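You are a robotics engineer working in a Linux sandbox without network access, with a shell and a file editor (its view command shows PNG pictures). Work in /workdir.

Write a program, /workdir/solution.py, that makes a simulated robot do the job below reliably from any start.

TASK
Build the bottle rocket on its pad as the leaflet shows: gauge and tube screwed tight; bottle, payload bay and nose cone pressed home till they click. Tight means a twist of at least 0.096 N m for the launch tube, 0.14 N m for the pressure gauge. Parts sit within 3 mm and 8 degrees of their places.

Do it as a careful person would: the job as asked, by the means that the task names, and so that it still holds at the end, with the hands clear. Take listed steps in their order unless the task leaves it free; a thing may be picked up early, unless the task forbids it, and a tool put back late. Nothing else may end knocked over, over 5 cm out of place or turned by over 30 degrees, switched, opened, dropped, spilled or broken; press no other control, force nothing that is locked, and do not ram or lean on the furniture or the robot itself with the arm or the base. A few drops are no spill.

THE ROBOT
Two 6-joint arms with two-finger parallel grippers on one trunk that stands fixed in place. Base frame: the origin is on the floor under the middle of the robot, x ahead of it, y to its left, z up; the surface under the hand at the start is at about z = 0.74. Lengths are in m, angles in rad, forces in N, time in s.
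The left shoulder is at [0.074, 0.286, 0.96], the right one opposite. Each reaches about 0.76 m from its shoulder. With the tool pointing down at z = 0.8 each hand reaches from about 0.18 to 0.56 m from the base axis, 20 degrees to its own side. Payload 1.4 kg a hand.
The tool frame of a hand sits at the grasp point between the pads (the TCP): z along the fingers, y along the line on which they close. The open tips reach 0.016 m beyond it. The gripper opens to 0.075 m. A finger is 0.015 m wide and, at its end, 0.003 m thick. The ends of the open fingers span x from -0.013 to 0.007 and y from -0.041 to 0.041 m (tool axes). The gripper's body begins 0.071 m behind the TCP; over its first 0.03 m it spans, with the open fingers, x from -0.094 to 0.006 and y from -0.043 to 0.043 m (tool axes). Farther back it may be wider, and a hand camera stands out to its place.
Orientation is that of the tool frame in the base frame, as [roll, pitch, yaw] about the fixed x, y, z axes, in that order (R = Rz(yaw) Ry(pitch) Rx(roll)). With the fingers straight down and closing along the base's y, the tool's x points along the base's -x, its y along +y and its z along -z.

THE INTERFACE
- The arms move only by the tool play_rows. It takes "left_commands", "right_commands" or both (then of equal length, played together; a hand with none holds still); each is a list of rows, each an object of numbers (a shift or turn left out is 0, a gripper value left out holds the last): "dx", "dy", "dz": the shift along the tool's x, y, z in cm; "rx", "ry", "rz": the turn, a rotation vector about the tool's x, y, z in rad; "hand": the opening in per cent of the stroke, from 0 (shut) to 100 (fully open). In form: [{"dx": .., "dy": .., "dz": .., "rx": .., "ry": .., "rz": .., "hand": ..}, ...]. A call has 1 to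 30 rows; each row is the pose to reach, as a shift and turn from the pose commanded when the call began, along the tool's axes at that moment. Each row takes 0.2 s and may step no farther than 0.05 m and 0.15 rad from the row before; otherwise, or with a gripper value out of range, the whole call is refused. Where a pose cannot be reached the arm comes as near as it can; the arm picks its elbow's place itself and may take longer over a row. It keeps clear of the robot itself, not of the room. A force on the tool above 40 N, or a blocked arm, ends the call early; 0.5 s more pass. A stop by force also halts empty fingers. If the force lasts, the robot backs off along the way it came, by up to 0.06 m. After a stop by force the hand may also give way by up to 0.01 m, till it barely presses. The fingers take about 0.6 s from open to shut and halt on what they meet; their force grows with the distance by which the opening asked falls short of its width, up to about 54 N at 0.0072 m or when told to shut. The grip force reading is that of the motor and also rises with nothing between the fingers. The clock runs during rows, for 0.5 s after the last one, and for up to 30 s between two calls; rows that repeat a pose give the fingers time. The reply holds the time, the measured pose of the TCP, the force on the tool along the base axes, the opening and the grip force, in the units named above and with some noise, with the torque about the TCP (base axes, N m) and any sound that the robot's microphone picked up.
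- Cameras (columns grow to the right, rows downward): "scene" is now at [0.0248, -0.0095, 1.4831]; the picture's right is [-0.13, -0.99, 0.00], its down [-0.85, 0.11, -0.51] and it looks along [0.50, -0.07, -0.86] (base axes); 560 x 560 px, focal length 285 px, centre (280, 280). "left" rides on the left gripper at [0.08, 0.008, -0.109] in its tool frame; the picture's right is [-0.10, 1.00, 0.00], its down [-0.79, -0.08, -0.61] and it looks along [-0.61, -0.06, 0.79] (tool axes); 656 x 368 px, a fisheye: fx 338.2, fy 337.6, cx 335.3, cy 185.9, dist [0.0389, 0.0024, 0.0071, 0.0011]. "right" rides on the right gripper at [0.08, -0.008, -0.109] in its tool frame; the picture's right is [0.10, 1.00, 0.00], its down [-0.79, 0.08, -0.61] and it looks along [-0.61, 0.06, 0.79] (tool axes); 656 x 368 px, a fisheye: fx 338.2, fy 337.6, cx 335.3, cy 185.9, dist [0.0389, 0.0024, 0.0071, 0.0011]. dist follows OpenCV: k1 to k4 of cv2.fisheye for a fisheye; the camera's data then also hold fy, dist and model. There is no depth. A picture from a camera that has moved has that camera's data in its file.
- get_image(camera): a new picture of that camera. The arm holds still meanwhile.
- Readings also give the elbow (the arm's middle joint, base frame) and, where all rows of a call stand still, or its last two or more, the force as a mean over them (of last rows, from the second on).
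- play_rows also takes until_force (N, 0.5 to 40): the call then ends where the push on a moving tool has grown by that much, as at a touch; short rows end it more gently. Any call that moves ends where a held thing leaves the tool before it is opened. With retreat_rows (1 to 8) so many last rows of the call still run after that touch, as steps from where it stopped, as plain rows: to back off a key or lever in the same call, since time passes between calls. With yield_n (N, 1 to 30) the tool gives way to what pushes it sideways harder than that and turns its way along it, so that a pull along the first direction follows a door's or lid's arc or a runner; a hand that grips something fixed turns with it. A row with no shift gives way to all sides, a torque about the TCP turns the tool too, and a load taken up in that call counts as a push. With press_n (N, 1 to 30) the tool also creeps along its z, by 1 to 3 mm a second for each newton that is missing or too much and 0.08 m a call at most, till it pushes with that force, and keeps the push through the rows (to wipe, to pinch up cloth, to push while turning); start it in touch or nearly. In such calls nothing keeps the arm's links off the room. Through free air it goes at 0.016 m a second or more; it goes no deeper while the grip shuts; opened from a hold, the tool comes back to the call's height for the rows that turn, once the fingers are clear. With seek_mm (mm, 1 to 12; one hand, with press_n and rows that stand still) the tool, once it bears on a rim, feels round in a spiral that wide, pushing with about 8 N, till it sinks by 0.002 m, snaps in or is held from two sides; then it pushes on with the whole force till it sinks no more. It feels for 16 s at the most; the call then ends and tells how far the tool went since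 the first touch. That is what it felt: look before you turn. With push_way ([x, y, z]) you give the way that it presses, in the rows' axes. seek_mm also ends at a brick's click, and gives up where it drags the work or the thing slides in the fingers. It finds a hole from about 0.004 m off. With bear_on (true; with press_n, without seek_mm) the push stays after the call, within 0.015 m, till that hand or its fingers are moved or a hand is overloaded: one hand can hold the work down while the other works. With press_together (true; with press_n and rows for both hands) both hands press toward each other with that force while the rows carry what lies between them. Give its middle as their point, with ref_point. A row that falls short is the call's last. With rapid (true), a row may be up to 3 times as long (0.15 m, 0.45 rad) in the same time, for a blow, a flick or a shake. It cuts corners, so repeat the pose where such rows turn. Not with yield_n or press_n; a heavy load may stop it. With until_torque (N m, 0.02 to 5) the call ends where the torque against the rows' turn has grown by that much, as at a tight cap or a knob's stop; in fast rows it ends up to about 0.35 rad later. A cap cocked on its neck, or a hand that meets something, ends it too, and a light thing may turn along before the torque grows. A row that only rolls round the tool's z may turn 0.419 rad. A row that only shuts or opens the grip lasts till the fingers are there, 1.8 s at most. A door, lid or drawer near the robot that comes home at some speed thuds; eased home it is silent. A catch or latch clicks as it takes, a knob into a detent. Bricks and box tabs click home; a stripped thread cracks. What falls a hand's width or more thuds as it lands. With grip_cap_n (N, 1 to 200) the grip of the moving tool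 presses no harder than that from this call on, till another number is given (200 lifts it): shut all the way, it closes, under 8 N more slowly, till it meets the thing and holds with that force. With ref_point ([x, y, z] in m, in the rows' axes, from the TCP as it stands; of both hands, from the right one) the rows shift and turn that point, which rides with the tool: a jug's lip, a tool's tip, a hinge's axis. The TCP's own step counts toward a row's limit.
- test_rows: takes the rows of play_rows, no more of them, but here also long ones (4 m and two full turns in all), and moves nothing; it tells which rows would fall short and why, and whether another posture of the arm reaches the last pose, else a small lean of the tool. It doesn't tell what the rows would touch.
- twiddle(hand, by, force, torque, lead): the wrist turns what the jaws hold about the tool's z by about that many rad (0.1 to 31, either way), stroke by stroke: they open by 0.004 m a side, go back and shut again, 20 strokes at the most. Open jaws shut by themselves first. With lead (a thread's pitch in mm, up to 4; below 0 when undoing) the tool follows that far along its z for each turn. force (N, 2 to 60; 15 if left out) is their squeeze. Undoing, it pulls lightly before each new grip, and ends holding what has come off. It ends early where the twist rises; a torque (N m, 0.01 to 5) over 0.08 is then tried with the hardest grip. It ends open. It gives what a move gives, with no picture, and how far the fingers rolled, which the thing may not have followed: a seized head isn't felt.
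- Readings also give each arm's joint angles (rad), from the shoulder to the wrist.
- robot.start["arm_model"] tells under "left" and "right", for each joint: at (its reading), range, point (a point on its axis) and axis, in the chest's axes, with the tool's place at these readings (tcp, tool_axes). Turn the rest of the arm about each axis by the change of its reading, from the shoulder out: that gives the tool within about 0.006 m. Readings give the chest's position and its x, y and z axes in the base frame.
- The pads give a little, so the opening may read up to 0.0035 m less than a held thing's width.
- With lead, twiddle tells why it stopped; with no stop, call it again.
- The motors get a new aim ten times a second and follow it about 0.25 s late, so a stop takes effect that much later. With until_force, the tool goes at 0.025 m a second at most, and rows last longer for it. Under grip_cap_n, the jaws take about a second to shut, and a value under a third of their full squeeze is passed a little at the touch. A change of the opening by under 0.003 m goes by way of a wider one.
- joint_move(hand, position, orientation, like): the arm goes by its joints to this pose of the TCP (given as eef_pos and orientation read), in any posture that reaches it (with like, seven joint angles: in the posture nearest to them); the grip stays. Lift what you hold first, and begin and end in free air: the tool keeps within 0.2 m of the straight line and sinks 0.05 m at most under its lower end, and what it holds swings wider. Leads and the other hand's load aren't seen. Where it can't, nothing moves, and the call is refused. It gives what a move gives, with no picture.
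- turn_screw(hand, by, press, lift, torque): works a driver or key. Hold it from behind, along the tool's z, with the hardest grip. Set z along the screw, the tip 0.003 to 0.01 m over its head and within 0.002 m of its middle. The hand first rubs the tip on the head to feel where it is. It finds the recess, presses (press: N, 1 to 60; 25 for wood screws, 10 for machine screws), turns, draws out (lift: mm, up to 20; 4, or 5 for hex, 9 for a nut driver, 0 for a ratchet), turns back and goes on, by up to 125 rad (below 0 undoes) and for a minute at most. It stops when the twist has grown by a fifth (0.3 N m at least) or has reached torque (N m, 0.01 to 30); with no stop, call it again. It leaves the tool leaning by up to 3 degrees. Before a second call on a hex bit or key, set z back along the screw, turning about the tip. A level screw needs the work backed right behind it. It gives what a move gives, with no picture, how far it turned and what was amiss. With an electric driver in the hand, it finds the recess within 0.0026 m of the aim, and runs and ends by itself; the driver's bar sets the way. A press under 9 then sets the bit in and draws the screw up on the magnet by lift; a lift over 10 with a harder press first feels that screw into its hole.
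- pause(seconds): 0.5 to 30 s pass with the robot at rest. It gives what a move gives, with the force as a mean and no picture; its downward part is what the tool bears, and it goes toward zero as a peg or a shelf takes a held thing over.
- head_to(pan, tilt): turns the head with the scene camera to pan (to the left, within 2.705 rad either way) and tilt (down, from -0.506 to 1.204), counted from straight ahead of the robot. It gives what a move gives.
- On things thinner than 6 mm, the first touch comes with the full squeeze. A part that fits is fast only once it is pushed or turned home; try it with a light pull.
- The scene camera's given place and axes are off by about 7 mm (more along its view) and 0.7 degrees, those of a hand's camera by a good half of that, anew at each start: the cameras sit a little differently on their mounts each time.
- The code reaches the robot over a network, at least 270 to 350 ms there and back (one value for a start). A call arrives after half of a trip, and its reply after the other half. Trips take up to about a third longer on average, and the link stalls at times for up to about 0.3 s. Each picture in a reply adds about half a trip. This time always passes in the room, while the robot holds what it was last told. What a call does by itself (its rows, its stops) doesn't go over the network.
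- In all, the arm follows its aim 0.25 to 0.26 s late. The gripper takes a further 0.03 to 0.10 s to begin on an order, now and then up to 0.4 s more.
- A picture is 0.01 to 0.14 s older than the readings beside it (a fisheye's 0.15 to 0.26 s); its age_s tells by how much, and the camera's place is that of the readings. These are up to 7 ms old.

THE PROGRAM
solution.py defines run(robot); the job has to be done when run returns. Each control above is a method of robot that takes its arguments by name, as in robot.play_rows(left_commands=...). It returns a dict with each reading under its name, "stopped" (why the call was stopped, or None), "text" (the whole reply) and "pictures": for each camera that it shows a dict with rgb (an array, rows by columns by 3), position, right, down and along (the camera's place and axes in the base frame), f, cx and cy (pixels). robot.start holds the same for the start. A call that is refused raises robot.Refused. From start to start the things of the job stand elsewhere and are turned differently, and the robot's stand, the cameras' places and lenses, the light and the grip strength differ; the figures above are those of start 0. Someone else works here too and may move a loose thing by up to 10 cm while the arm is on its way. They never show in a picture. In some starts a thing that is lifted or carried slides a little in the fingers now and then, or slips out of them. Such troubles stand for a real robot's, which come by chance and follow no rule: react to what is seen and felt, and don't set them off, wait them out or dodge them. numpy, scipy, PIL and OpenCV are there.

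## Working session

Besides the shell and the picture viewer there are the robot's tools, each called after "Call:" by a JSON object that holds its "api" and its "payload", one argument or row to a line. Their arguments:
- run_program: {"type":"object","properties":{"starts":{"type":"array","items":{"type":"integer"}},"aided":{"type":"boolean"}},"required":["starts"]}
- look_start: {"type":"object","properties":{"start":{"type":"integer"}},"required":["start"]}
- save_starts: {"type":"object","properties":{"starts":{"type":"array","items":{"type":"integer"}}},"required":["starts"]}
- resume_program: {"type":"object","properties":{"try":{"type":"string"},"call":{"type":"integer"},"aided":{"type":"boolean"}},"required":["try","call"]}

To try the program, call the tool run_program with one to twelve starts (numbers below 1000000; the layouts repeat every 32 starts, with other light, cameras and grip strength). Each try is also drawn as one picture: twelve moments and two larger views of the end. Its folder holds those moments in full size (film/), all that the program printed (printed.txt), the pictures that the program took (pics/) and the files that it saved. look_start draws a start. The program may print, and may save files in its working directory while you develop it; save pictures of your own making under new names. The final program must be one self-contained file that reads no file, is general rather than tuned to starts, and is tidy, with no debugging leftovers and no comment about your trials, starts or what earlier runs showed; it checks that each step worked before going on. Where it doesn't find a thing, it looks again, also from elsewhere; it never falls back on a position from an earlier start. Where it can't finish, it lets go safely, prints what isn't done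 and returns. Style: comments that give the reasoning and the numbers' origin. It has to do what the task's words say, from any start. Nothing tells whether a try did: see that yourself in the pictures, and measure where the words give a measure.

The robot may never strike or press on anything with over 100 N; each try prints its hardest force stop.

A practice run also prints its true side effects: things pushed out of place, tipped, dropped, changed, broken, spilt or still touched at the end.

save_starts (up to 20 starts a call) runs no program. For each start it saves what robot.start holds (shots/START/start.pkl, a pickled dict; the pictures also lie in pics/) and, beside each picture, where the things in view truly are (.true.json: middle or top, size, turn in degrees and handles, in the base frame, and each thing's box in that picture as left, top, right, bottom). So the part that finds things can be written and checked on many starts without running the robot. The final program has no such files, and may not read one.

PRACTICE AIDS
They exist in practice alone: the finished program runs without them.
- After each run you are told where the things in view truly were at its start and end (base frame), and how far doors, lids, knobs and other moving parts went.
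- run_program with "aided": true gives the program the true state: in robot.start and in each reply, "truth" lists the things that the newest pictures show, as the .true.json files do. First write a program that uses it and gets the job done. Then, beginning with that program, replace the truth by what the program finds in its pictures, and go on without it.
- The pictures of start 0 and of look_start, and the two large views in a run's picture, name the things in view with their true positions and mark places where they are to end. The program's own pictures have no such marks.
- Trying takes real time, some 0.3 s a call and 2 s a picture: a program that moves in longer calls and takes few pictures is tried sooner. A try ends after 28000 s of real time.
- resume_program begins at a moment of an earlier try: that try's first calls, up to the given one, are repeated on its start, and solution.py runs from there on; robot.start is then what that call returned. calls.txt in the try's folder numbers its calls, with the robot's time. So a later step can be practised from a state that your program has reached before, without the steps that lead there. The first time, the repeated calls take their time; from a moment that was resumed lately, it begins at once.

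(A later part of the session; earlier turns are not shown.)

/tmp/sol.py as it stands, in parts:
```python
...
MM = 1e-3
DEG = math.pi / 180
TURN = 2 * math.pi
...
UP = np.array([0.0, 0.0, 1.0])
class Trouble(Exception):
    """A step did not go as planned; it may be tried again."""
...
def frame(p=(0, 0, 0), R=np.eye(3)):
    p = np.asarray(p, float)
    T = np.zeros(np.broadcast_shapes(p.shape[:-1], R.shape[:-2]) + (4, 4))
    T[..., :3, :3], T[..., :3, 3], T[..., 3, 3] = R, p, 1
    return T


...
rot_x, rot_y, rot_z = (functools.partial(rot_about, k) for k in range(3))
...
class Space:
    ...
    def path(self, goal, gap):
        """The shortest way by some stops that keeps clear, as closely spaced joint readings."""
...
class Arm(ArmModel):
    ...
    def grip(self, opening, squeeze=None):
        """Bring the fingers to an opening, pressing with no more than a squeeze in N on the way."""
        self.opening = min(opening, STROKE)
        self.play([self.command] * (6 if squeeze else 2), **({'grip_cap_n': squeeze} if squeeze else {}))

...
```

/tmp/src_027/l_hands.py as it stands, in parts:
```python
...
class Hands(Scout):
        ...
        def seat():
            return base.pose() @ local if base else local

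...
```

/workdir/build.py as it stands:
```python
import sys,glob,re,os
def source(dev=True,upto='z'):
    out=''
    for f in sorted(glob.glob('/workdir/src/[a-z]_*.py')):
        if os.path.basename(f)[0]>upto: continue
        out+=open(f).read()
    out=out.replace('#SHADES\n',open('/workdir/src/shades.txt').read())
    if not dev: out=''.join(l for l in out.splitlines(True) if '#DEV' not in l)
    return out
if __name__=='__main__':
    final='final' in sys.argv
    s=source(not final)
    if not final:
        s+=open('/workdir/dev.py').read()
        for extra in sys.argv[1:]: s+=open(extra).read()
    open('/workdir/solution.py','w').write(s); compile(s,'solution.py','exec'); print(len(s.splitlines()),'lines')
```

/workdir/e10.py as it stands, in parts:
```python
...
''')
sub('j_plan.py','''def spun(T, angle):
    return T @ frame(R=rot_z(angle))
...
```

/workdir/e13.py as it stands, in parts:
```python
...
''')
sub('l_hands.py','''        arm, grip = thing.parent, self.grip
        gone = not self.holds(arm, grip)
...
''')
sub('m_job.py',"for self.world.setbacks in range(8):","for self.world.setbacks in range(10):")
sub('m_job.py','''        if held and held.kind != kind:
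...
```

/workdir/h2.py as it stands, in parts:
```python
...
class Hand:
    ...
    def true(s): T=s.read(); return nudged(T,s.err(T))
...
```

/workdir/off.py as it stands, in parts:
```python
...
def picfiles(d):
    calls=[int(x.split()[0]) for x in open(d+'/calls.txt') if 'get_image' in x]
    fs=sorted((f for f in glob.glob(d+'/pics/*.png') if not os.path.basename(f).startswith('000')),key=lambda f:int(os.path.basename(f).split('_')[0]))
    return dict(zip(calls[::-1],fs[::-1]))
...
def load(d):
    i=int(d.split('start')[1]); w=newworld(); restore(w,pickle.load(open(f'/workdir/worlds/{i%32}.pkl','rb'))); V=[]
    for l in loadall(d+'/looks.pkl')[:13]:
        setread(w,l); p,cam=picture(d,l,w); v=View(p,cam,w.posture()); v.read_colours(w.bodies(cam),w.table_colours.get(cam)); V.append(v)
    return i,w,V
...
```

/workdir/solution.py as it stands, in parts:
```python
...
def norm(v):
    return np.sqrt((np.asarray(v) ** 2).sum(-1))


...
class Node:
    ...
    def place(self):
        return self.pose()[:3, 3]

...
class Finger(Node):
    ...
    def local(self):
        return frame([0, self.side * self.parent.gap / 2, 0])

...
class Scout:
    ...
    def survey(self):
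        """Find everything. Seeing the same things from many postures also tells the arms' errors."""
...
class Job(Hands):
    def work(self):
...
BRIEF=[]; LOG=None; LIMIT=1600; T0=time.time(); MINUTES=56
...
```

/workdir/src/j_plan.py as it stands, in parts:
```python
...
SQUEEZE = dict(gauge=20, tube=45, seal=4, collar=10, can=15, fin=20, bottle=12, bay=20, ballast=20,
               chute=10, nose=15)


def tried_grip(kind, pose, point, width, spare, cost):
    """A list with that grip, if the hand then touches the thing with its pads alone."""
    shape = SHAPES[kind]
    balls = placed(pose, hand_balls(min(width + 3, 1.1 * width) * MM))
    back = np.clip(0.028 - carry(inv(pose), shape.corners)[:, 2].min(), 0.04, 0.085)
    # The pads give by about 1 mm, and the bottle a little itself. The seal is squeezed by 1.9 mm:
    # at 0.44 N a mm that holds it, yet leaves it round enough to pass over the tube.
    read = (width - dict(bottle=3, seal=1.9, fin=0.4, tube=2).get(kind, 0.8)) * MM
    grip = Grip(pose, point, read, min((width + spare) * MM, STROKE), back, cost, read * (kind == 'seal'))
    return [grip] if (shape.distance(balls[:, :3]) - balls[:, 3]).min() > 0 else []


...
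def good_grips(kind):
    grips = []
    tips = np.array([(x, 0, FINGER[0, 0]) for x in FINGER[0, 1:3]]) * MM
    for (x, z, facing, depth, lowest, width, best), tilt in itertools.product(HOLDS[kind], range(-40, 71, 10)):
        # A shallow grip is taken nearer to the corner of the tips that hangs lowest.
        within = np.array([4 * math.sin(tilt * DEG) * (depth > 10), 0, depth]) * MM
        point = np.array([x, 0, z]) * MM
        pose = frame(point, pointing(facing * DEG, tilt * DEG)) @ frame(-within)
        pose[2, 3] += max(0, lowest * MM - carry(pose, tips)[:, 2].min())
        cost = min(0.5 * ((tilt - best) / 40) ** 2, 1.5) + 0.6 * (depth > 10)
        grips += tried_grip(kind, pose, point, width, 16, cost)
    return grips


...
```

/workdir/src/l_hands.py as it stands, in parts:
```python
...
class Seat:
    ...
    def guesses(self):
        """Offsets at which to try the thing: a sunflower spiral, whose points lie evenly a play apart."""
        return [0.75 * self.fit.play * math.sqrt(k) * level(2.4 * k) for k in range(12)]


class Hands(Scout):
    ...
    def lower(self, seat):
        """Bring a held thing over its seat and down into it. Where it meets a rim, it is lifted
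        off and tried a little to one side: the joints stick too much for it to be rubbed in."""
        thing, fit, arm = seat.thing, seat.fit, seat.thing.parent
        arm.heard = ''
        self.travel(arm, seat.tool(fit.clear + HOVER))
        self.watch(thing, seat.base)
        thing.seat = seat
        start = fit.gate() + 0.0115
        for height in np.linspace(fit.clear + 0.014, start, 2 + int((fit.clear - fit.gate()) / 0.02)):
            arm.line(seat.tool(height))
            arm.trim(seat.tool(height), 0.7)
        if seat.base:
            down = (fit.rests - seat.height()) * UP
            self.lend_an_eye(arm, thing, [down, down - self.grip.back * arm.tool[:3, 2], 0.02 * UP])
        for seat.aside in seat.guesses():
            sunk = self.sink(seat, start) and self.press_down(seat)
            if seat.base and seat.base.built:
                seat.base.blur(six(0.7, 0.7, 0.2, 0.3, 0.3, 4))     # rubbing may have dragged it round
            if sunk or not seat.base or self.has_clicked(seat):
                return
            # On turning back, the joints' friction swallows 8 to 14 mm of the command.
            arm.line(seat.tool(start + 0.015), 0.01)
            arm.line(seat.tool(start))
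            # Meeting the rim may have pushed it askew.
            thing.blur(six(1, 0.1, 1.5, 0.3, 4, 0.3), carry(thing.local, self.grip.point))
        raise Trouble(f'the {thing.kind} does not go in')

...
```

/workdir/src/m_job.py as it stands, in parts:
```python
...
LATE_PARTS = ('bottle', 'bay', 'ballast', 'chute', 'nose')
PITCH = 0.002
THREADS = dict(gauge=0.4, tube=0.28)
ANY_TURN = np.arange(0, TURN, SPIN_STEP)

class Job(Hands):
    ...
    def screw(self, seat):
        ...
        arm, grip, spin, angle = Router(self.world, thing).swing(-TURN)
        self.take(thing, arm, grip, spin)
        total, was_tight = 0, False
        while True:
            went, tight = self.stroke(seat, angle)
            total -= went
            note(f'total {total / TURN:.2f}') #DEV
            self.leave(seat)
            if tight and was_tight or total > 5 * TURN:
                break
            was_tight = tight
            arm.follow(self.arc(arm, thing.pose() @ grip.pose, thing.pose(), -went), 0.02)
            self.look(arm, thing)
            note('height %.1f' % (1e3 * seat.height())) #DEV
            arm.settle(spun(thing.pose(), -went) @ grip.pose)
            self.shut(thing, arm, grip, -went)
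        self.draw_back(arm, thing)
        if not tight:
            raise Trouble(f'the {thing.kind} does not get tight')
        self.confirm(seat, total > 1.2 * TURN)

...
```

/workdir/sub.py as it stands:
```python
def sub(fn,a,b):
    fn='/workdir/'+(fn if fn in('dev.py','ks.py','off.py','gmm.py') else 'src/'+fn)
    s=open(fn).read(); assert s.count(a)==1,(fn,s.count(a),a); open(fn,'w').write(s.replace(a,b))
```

View /workdir/v/a.png

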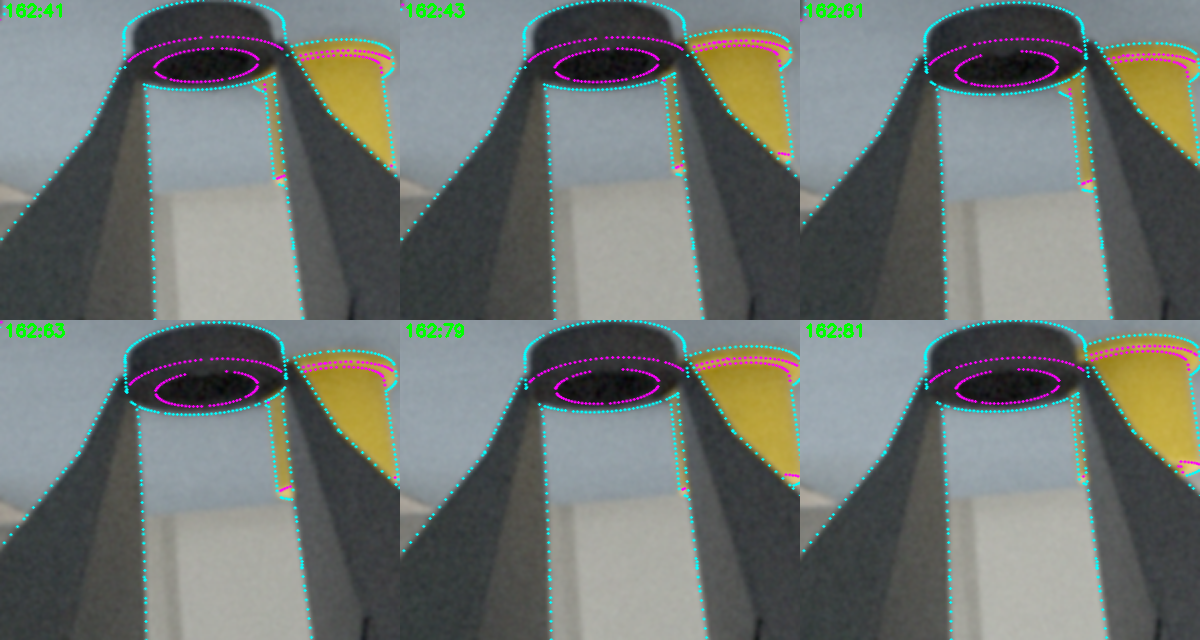

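```bash
cd /workdir; export OMP_NUM_THREADS=1 OPENBLAS_NUM_THREADS=1; rm -rf old/src_060; cp -r src old/src_060; python3 - <<'E'
from sub import sub
sub('j_plan.py', """    # The pads give by about 1 mm, and the bottle a little itself. The seal is squeezed by 1.9 mm:
    # at 0.44 N a mm that holds it, yet leaves it round enough to pass over the tube.
    read = (width - dict(bottle=3, seal=1.9, fin=0.4, tube=2).get(kind, 0.8)) * MM
""", """    # The pads give by about 1 mm, and the bottle a little itself. The seal yields at 0.44 N a mm,
    # and it takes over 2 N to carry it safely by the fingertips.
    read = (width - dict(bottle=3, seal=5.6, fin=0.4, tube=2).get(kind, 0.8)) * MM
""")
sub('j_plan.py', """        within = np.array([4 * math.sin(tilt * DEG) * (depth > 10), 0, depth]) * MM
""", """        aside = dict(seal=5.6, ballast=2.4)[kind] * math.tanh(tilt / 15) if depth > 10 else 0
        within = np.array([aside, 0, depth]) * MM
""")
sub('j_plan.py', """               chute=10, nose=15)
""", """               chute=10, nose=15)
SEAL_ROUND = 0.0311     # squeezed by 1.9 mm, the seal is still held, and round enough to pass over the tube
""")
sub('l_hands.py', """        for seat.aside in seat.guesses():
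""", """        if seat.base and thing.kind == 'seal':
            self.grip = dataclasses.replace(self.grip, width=SEAL_ROUND)
            arm.grip(SEAL_ROUND)
        for seat.aside in seat.guesses():
""")
sub('m_job.py', """            if tight and was_tight or total > 5 * TURN:""", """            if tight and was_tight or total > 4 * TURN:     # twice what the threads take""")
sub('m_job.py', """        if not tight:
            raise Trouble(""", """        if not tight and thing.kind == 'tube':      # its ends look alike, so it may be in upside down
            thing.local, thing.screwed = thing.local @ frame(thing.shape.high[2] * UP, rot_x(TURN / 2)), False
        if not tight:
            raise Trouble(""")
E
grep -h "total" runs/057_*/log.txt | awk '{print $3}' | sort -n | tail -5; for d in runs/057_*; do awk '/=== screw/{k=$4} /total/{t[k]=$3} END{for(k in t) printf "%s %s  ",k,t[k]; print ""}' $d/log.txt; done; cat src/e_world.py | sed -n 1,110p; grep -n screwed src/*.py
```

```text
2.91
2.93
2.99
3.01
3.02
gauge 2.74  tube 1.69  
gauge 2.61  tube 1.61  
gauge 2.61  tube 1.72  
gauge 2.62  tube 1.60  
gauge 2.80  tube 1.62  
gauge 2.68  tube 1.85  
gauge 2.60  tube 1.71  
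gauge 2.93  tube 1.77  
gauge 2.62  tube 1.81  
gauge 2.88  tube 1.66  
gauge 3.02  tube 1.58  
gauge 2.59  tube 1.71  


# ---------------------------------------------------------------------------
# What is where: one Kalman filter over the arms' errors, the cameras and the things
# ---------------------------------------------------------------------------

class Filter:
    def __init__(self):
        self.members = []
        self.P = np.zeros((0, 0))

    def enrol(self, member, sigma):
        """Give a member its share of the state, and return where that lies."""
        start = len(self.P)
        self.P = np.pad(self.P, (0, len(sigma)))
        self.P[start:, start:] = np.diag(np.square(sigma))
        self.members.append(member)
        return slice(start, len(self.P))

    def correct(self, step):
        for member in self.members:
            if step[member.at].any():
                member.correct(step[member.at])

    @contextlib.contextmanager
    def supposing(self):
        """What is changed or learnt in here is forgotten afterwards."""
        P, saved = self.P.copy(), [dict(vars(member)) for member in self.members]
        yield
        self.P = P
        for member, fields in zip(self.members, saved):
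            vars(member).update(fields)


class Node:
    """A frame that rides on a parent (None: the room). Its place there is being estimated."""

    def __init__(self, state, parent=None, local=np.eye(4), sigma=np.zeros(6)):
        self.state, self.parent, self.local = state, parent, local
        self.at = state.enrol(self, sigma)

    def pose(self):
        return self.parent.pose() @ self.local if self.parent else self.local

    def place(self):
        return self.pose()[:3, 3]

    def jacobian(self):
        """The twist of this frame in the room for each unit of the state."""
        if self.parent:
            J, axes = self.parent.jacobian(), self.parent.pose()[:3, :3]
        else:
            J, axes = np.zeros((6, len(self.state.P))), np.eye(3)
        J[:, self.at] += pose_twists(self.place(), axes)
        return J

    def correct(self, step):
        self.local = nudged(self.local, step)

    def blur(self, sigma, pivot=None, axes=np.eye(3)):
        """Allow that it has shifted, and turned about a pivot; all is given in its parent's frame."""
        M = pose_twists(np.zeros(3) if pivot is None else pivot - self.local[:3, 3], axes)
        self.state.P[self.at, self.at] += M * np.square(sigma) @ M.T

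    def put(self, parent, local, sigma, pivot=None):
        """Forget where it was."""
        self.parent, self.local = parent, local
        self.state.P[self.at] = self.state.P[:, self.at] = 0
        self.blur(sigma, pivot)


class Thing(Node):
    def __init__(self, state, kind, *where):
        super().__init__(state, *where)
        self.kind, self.shape = kind, SHAPES[kind]
        self.found = self.parent is not None
        self.built = False      # it has been fitted to the rocket
        self.screwed = False    # it may be caught in its thread, and would take the pad along if lifted
        self.touched = False    # it has been between the fingers, and so may have fallen over
        self.seat = None        # the place in which it has last stood or been tried
        self.last_place = None
        self.missed_at = []     # places on the table at which it was sought in vain

    def known(self):
        return self.found and (not isinstance(self.parent, Thing) or self.parent.known())

    def rides_on(self, other):
        return other in (self, self.parent) or isinstance(self.parent, Thing) and self.parent.rides_on(other)

    def middle(self):
        return carry(self.pose(), self.shape.centre)


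class Finger(Node):
    """Seeing the fingers tells how the camera sits on the hand."""

    def __init__(self, arm, side):
        self.state, self.parent, self.side = arm.state, arm, side
        self.kind, self.shape = 'finger', FINGERS[side]

    @property
    def local(self):
        return frame([0, self.side * self.parent.gap / 2, 0])

    def jacobian(self):
        return self.parent.jacobian()


class ArmModel:
    """Where an arm truly is, given its readings.
src/e_world.py:78:        self.screwed = False    # it may be caught in its thread, and would take the pad along if lifted
src/j_plan.py:51:# The squeeze in N: gentle for what is hollow or soft, hard for the thin tube that has to be screwed.
src/m_job.py:53:        if thing and (thing.built or thing.screwed or self.has_clicked(thing.seat)):
src/m_job.py:93:        thing.screwed = False
src/m_job.py:248:        thing.screwed = True
src/m_job.py:272:            thing.local, thing.screwed = thing.local @ frame(thing.shape.high[2] * UP, rot_x(TURN / 2)), False
```

```bash
cd /workdir; python3 - <<'E'
from sub import sub
sub('m_job.py', """        thing.screwed = True
        if thing.parent in self.arms:""", """        again, thing.screwed = thing.screwed, True
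        if thing.parent in self.arms:""")
sub('m_job.py', """total > 4 * TURN:     # twice what the threads take""", """total > MOST_TURNS * TURN:""")
sub('m_job.py', """        if not tight and thing.kind == 'tube':      # its ends look alike, so it may be in upside down""", """        if not tight and again and thing.kind == 'tube':    # its ends look alike, so it may be in upside down""")
sub('m_job.py', """PITCH = 0.002
""", """PITCH = 0.002
MOST_TURNS = 4      # the threads take up to three
""")
import glob,os,collections
c=collections.defaultdict(list)
for d in sorted(glob.glob('runs/*_start*')):
    n=len(open(d+'/calls.txt').readlines()) if os.path.exists(d+'/calls.txt') else 0
    if n>700: c[int(d.split('start')[1])%32].append(os.path.basename(d)[:3])
for k in range(32): print(k,*c[k],end=' | ')
E
cat src/g_sight.py | sed -n 1,140p
```

```text
0 032 057 | 1 032 057 | 2 028 034 | 3 029 030 057 | 4 030 057 | 5 032 057 | 6 032 057 | 7 032 034 | 8 030 057 | 9 027 034 057 | 10 032 034 | 11 034 | 12 030 034 | 13 038 | 14 | 15 038 | 16 038 | 17 034 038 | 18 038 | 19 034 | 20 057 | 21 034 | 22 034 | 23 038 | 24 038 | 25 038 | 26 038 | 27 057 | 28 057 | 29 057 | 30 038 | 31 038 | 

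# ---------------------------------------------------------------------------
# Finding things and keeping track of them
# ---------------------------------------------------------------------------

# The colours by which each kind is sought, and the height and half width of that patch in mm.
# The large and striking come first, so that they are not taken for something smaller.
TELLTALES = dict(
    pad=(['green'], 22, 70), leaflet=(['green'], 41, 32), rack=(['wood', 'red'], 20, 55),
    stand=(['wood'], 20, 35), can=(['blue'], 35, 32), collar=(['yellow'], 28, 26),
    nose=(['red'], 45, 32), bay=(['white'], 22, 30), gauge=(['white', 'black'], 25, 20),
    chute=(['orange'], 22, 15), seal=(['black'], 5, 16), ballast=(['lead'], 12, 21),
    bottle=(['red'], 91, 22), tube=(['white'], 20, 14), fin=(['red'], 10, 22))
LEAFLET_PATCH = (0.143, 0.022, 0.041)       # its dark green picture of the rocket from above
FURNITURE = ('pad', 'leaflet', 'rack', 'stand')
PALE = ('tube', 'bay')      # on their shaded side these have the table's colour
FAINT = ('seal', 'bottle')  # their edges tell little: the one is mostly hidden, the other clear
# Scores of View.match(): enough from one picture, enough from several, and proof of absence.
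SURE, SEEN, UNSEEN = 0.5, 0.33, -0.15
AREA = (0.505, 0), (0.335, 0.63)      # the middle and the half sizes of where things are sought
first = operator.itemgetter(0)


def resting_poses(kind, fallen):
    """The ways in which a thing may stand or lie on a flat surface, its middle over the origin."""
    yaws = dict(can=np.arange(0, 90, 15), leaflet=np.arange(-115, -64, 5)).get(
        kind, np.arange(0, 360, 15) if kind in FURNITURE + ('fin',) else [0])
    turns = [rot_z(yaw * DEG) for yaw in yaws]
    if fallen and kind not in FURNITURE:
        if kind in ('gauge', 'collar', 'can', 'bottle', 'bay', 'ballast'):
            turns += [R @ rot_x(TURN / 2) for R in turns]
        rolls = dict(can=[45], fin=[0, 180]).get(kind, [0])
        leans = dict(gauge=[58, 90], collar=[97], nose=[90, 113]).get(kind, [90])
        turns += [rot_z(yaw * DEG) @ rot_x(tilt * DEG) @ rot_z(roll * DEG)
                  for yaw in range(0, 360, 20) for tilt in leans for roll in rolls]
    shape = SHAPES[kind]
    return [frame([*-(R @ shape.centre)[:2], -(shape.corners @ R[2]).min()], R) for R in turns]


class World:
    def __init__(self, start, make_arm):
        self.state = state = Filter()
        self.arms = [make_arm(state, name, start) for name in ('left', 'right')]
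        self.head = Node(state, None, camera_pose(start['pictures']['scene']))
        self.head_camera = Node(state, self.head, np.eye(4), six(5, 5, 8, 0.5, 0.5, 0.5))
        self.table_colours = {}
        self.parts = parts = {kind: Thing(state, kind) for kind in TELLTALES
                              if kind not in ('tube', 'fin')}
        parts['socket'] = Thing(state, 'socket', parts['pad'], frame(SOCKET_PLACE),
                                six(1, 1, 0.3, 0, 0, 0))
        parts['stud'] = Thing(state, 'stud', parts['pad'], frame(STUD_PLACE), six(2, 2, 0.5, 0, 0, 0))
        parts['tube'] = Thing(state, 'tube', parts['stand'], STAND_HOLE, six(2, 2, 0.5, 1, 1, 0))
        self.fins = [Thing(state, 'fin', parts['rack'], slot, six(2, 1, 0.3, 1, 0.3, 1))
                     for slot in RACK_SLOTS]
        parts['rocket'] = Thing(state, 'rocket', parts['socket'])     # the room that it will take up
        parts['rocket'].found = False
        self.things = [*parts.values(), *self.fins]
        self.scores = {}
        self.setbacks = 0       # how often the present step has gone wrong
        self.footprint = []     # places where things have stood, which therefore are table

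    def bodies(self, camera, without=()):
        return ([body for arm in self.arms for body in arm.bodies(camera) if body[2] not in without]
                + [(thing.shape, thing.pose(), thing) for thing in self.things
                   if thing.known() and thing not in without] + [(TRUNK, np.eye(4), None)])

    def group(self, node):
        """A node with all that rides on it."""
        return [node] + [t for t in self.things if t is not node and t.found and t.rides_on(node)]

    def ground(self, p):
        """The height of what a loose thing would lie on at p."""
        pad = self.parts['pad']
        on_pad = pad.found and (abs(carry(inv(pad.local), p)[:2]) < pad.shape.high[:2]).all()
        return TABLE + PAD_TOP * on_pad

    def posture(self):
        return [(arm.q, arm.gap) for arm in self.arms], self.head.local

    def revisit(self, views):
        """Each of some views in turn, with the robot as it stood for that picture."""
        now = self.posture()
        for view in [*views, None]:
            joints, self.head.local = view.posture if view else now
            for arm, (arm.q, arm.gap) in zip(self.arms, joints):
                arm.correct(0)
            if view:
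                yield view

    def study(self, picture, camera, focus=(), widely=False):
        """Learn from a picture. The things in focus are checked more closely than the rest.
        A loose thing that is not where it was is sought all over the picture."""
        view = View(picture, camera, self.posture())
        self.table_colours[camera] = view.read_colours(self.bodies(camera),
                                                       self.table_colours.get(camera))
        self.scores, hints, nodes = {}, {}, []
        fingers = camera.parent.fingers if widely and camera is not self.head_camera else []
        for node in fingers + self.things:
            if node in fingers or node.known() and self.worth_fitting(view, node, focus):
                if self.track(view, node, node in focus, hints):
                    nodes.append(node)
        self.fit(view, [n for n in nodes if n in fingers or n.known()], hints)
        if self.parts['pad'].found and not widely:
            self.mind_the_pad(view, self.parts['pad'])
        for thing in self.things:
            if thing in focus and (thing in nodes or thing in self.scores):
                self.scrutinise(view, thing)
            score = self.scores.get(thing, 1) * thing.found
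            if thing.parent is None and score < (SEEN if thing in focus else UNSEEN):
                self.find(thing, [view], SURE, thing.touched)
        return view

    @staticmethod
    def worth_fitting(view, thing, focus):
        middle = thing.middle()
        pixels = thing.shape.radius * view.scale(middle)
        near = any(t.rides_on(thing) for t in focus) or view.scale(middle) > 600 or not focus
        return thing.kind != 'leaflet' and near and pixels > 4 and view.shows(view.project(middle), -0.7 * pixels)

    def pixel_spread(self, view, node, X, own=False):
        """The covariance of where X shows in the picture; with own, from the node's place alone."""
        J = view.slopes(np.array([X, X]), np.eye(2)) @ (node.jacobian() - view.camera.jacobian())
        at = node.at if own else slice(None)
        return J[:, at] @ self.state.P[at, at] @ J[:, at].T

    def track(self, view, node, closely, hints):
        """Check by its colours where a node shows. Returns whether its edges should be fitted."""
        X = carry(node.pose(), node.shape.centre)
        loose = isinstance(node, Thing) and not isinstance(node.parent, Thing)
        if isinstance(node, Thing) and not (loose or closely):
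            if np.trace(self.pixel_spread(view, node, X, own=True)) < 3 ** 2:
                return True
        spread = self.pixel_spread(view, node, X)
        reach = 3 * math.sqrt(np.linalg.eigvalsh(spread)[1]) + 3 + loose * 0.012 * view.scale(X)
        group = self.group(node)
        score, share, shift, noise = view.match([(n.shape, n.pose(), n) for n in group],
                                                self.bodies(view.camera, group), min(reach, 70))
        if shift is None or share < 0.2:
            return False
```

```bash
cd /workdir; python3 - <<'E'
import json,glob
P={}
for k in range(32):
    f=glob.glob(f'shots/{k}/**/*scene*.true.json',recursive=True)
    t=json.load(open(f[0])); t=t if isinstance(t,list) else t.get('things',t)
    P[k]={x['name']:x['centre'][:2] for x in t if x['name'] in('launch pad','launch tube')}
print({k:P[k] for k in (13,15,14,2,7,10,11,12,19,21,22,17)})
E
```

```text
{13: {'launch pad': [0.428, -0.102], 'launch tube': [0.578, 0.027]}, 15: {'launch pad': [0.485, -0.114], 'launch tube': [0.71, 0.076]}, 14: {'launch pad': [0.516, -0.093], 'launch tube': [0.741, 0.075]}, 2: {'launch pad': [0.405, 0.109], 'launch tube': [0.418, 0.372]}, 7: {'launch pad': [0.45, 0.037], 'launch tube': [0.595, 0.202]}, 10: {'launch pad': [0.321, 0.035], 'launch tube': [0.498, 0.306]}, 11: {'launch pad': [0.473, 0.004], 'launch tube': [0.648, 0.184]}, 12: {'launch pad': [0.35, 0.088], 'launch tube': [0.431, 0.271]}, 19: {'launch pad': [0.371, 0.032], 'launch tube': [0.579, 0.195]}, 21: {'launch pad': [0.404, 0.006], 'launch tube': [0.578, 0.279]}, 22: {'launch pad': [0.487, 0.051], 'launch tube': [0.386, 0.336]}, 17: {'launch pad': [0.455, -0.037], 'launch tube': [0.648, 0.246]}}
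```

```bash
cd /workdir; export OMP_NUM_THREADS=1 OPENBLAS_NUM_THREADS=1; cat > x_flip.py <<'E'
MINUTES=46
def STOP(job):
    job.survey(); job.survey=lambda:None; tube=job.parts['tube']
    if any(norm(job.parts['pad'].place()[:2]-p)<0.022 and norm(tube.place()[:2]-q)<0.03 for p,q in (((.428,-.102),(.578,.027)),((.404,.006),(.578,.279)))):
        real=job.screw; count=[0]; BRIEF.append('0 FLIPTEST')
        def screw(seat):
            count[0]+=seat.thing is tube
            globals()['MOST_TURNS']=0.4 if seat.thing is tube and count[0]<3 else 4
            return real(seat)
        job.screw=screw
        tube.local=tube.local@frame(tube.shape.high[2]*UP,rot_x(TURN/2))
    troubles=job.recover
    def recover():
        if sum('!the seal' in b for b in BRIEF)>4: raise Enough
        troubles()
    job.recover=recover
    job.work()
E
python3 build.py x_flip.py; python3 -c "
import ast;ast.parse(open('solution.py').read())"; python3 -m pyflakes solution.py 2>/dev/null | head; head -c 1500 ks.py; (timeout 900 python3 ks.py > ks_out.txt 2>&1 &)
```

```text
3062 lines
# kinematic dry run of the job's logic on surveyed worlds
exec(open('/workdir/off.py').read())
LOG=[]
def note(*a): LOG.append(' '.join(map(str,a)))
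def mark(j): pass
def done(*a): return False
def one(i):
    LOG.clear(); j=Job(FakeRobot()); w=j.world; restore(w,pickle.load(open(f'/workdir/worlds/{i}.pkl','rb'))); st=dict(calls=0,rows=0,looks=0,turn={})
    for a in w.arms: a.correct(0); a.command=a.reading
    def play(a,commands,**o):
        a.parked=False; st['calls']+=1; st['rows']+=len(commands); T=commands[-1]; a.command=T
        a.read({f'{a.name}_eef_pos':T[:3,3]-SAG*UP,f'{a.name}_orientation':Rotation.from_matrix(T[:3,:3]).as_euler('xyz'),f'{a.name}_finger_gap':a.opening or st['width'],f'{a.name}_wrist_force':np.zeros(3),f'{a.name}_moment':np.zeros(3)})
        a.heard='snap'; return True
    Arm.play=play
    def shut(t,a,g,s): st['width']=g.width; Hands.shut(j,t,a,g,s)
    def look(*a,**k): st['looks']+=1
    def stroke(seat,angle):
        t=seat.thing
        if st['turn'].get(t,0)>dict(gauge=19,tube=13)[t.kind]: return 0,True
        went,_=Job.stroke(j,seat,angle); st['turn'][t]=st['turn'].get(t,0)-went; st[t.kind]=st.get(t.kind,0)+1; return went,False
    def confirm(seat,*a,**k): t,l=seat.thing,seat.local; t.local=spun(l,heading((inv(l)@t.local)[:3,0])); t.built=True
    def seek(t):
        if not t.found: t.found=True; t.local=shifted(t.local,-.06*level(heading(t.place()-shoulder(1))))
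    j.seek=seek; j.click_home=lambda s:True; Arm.press=lambda *a:None
```

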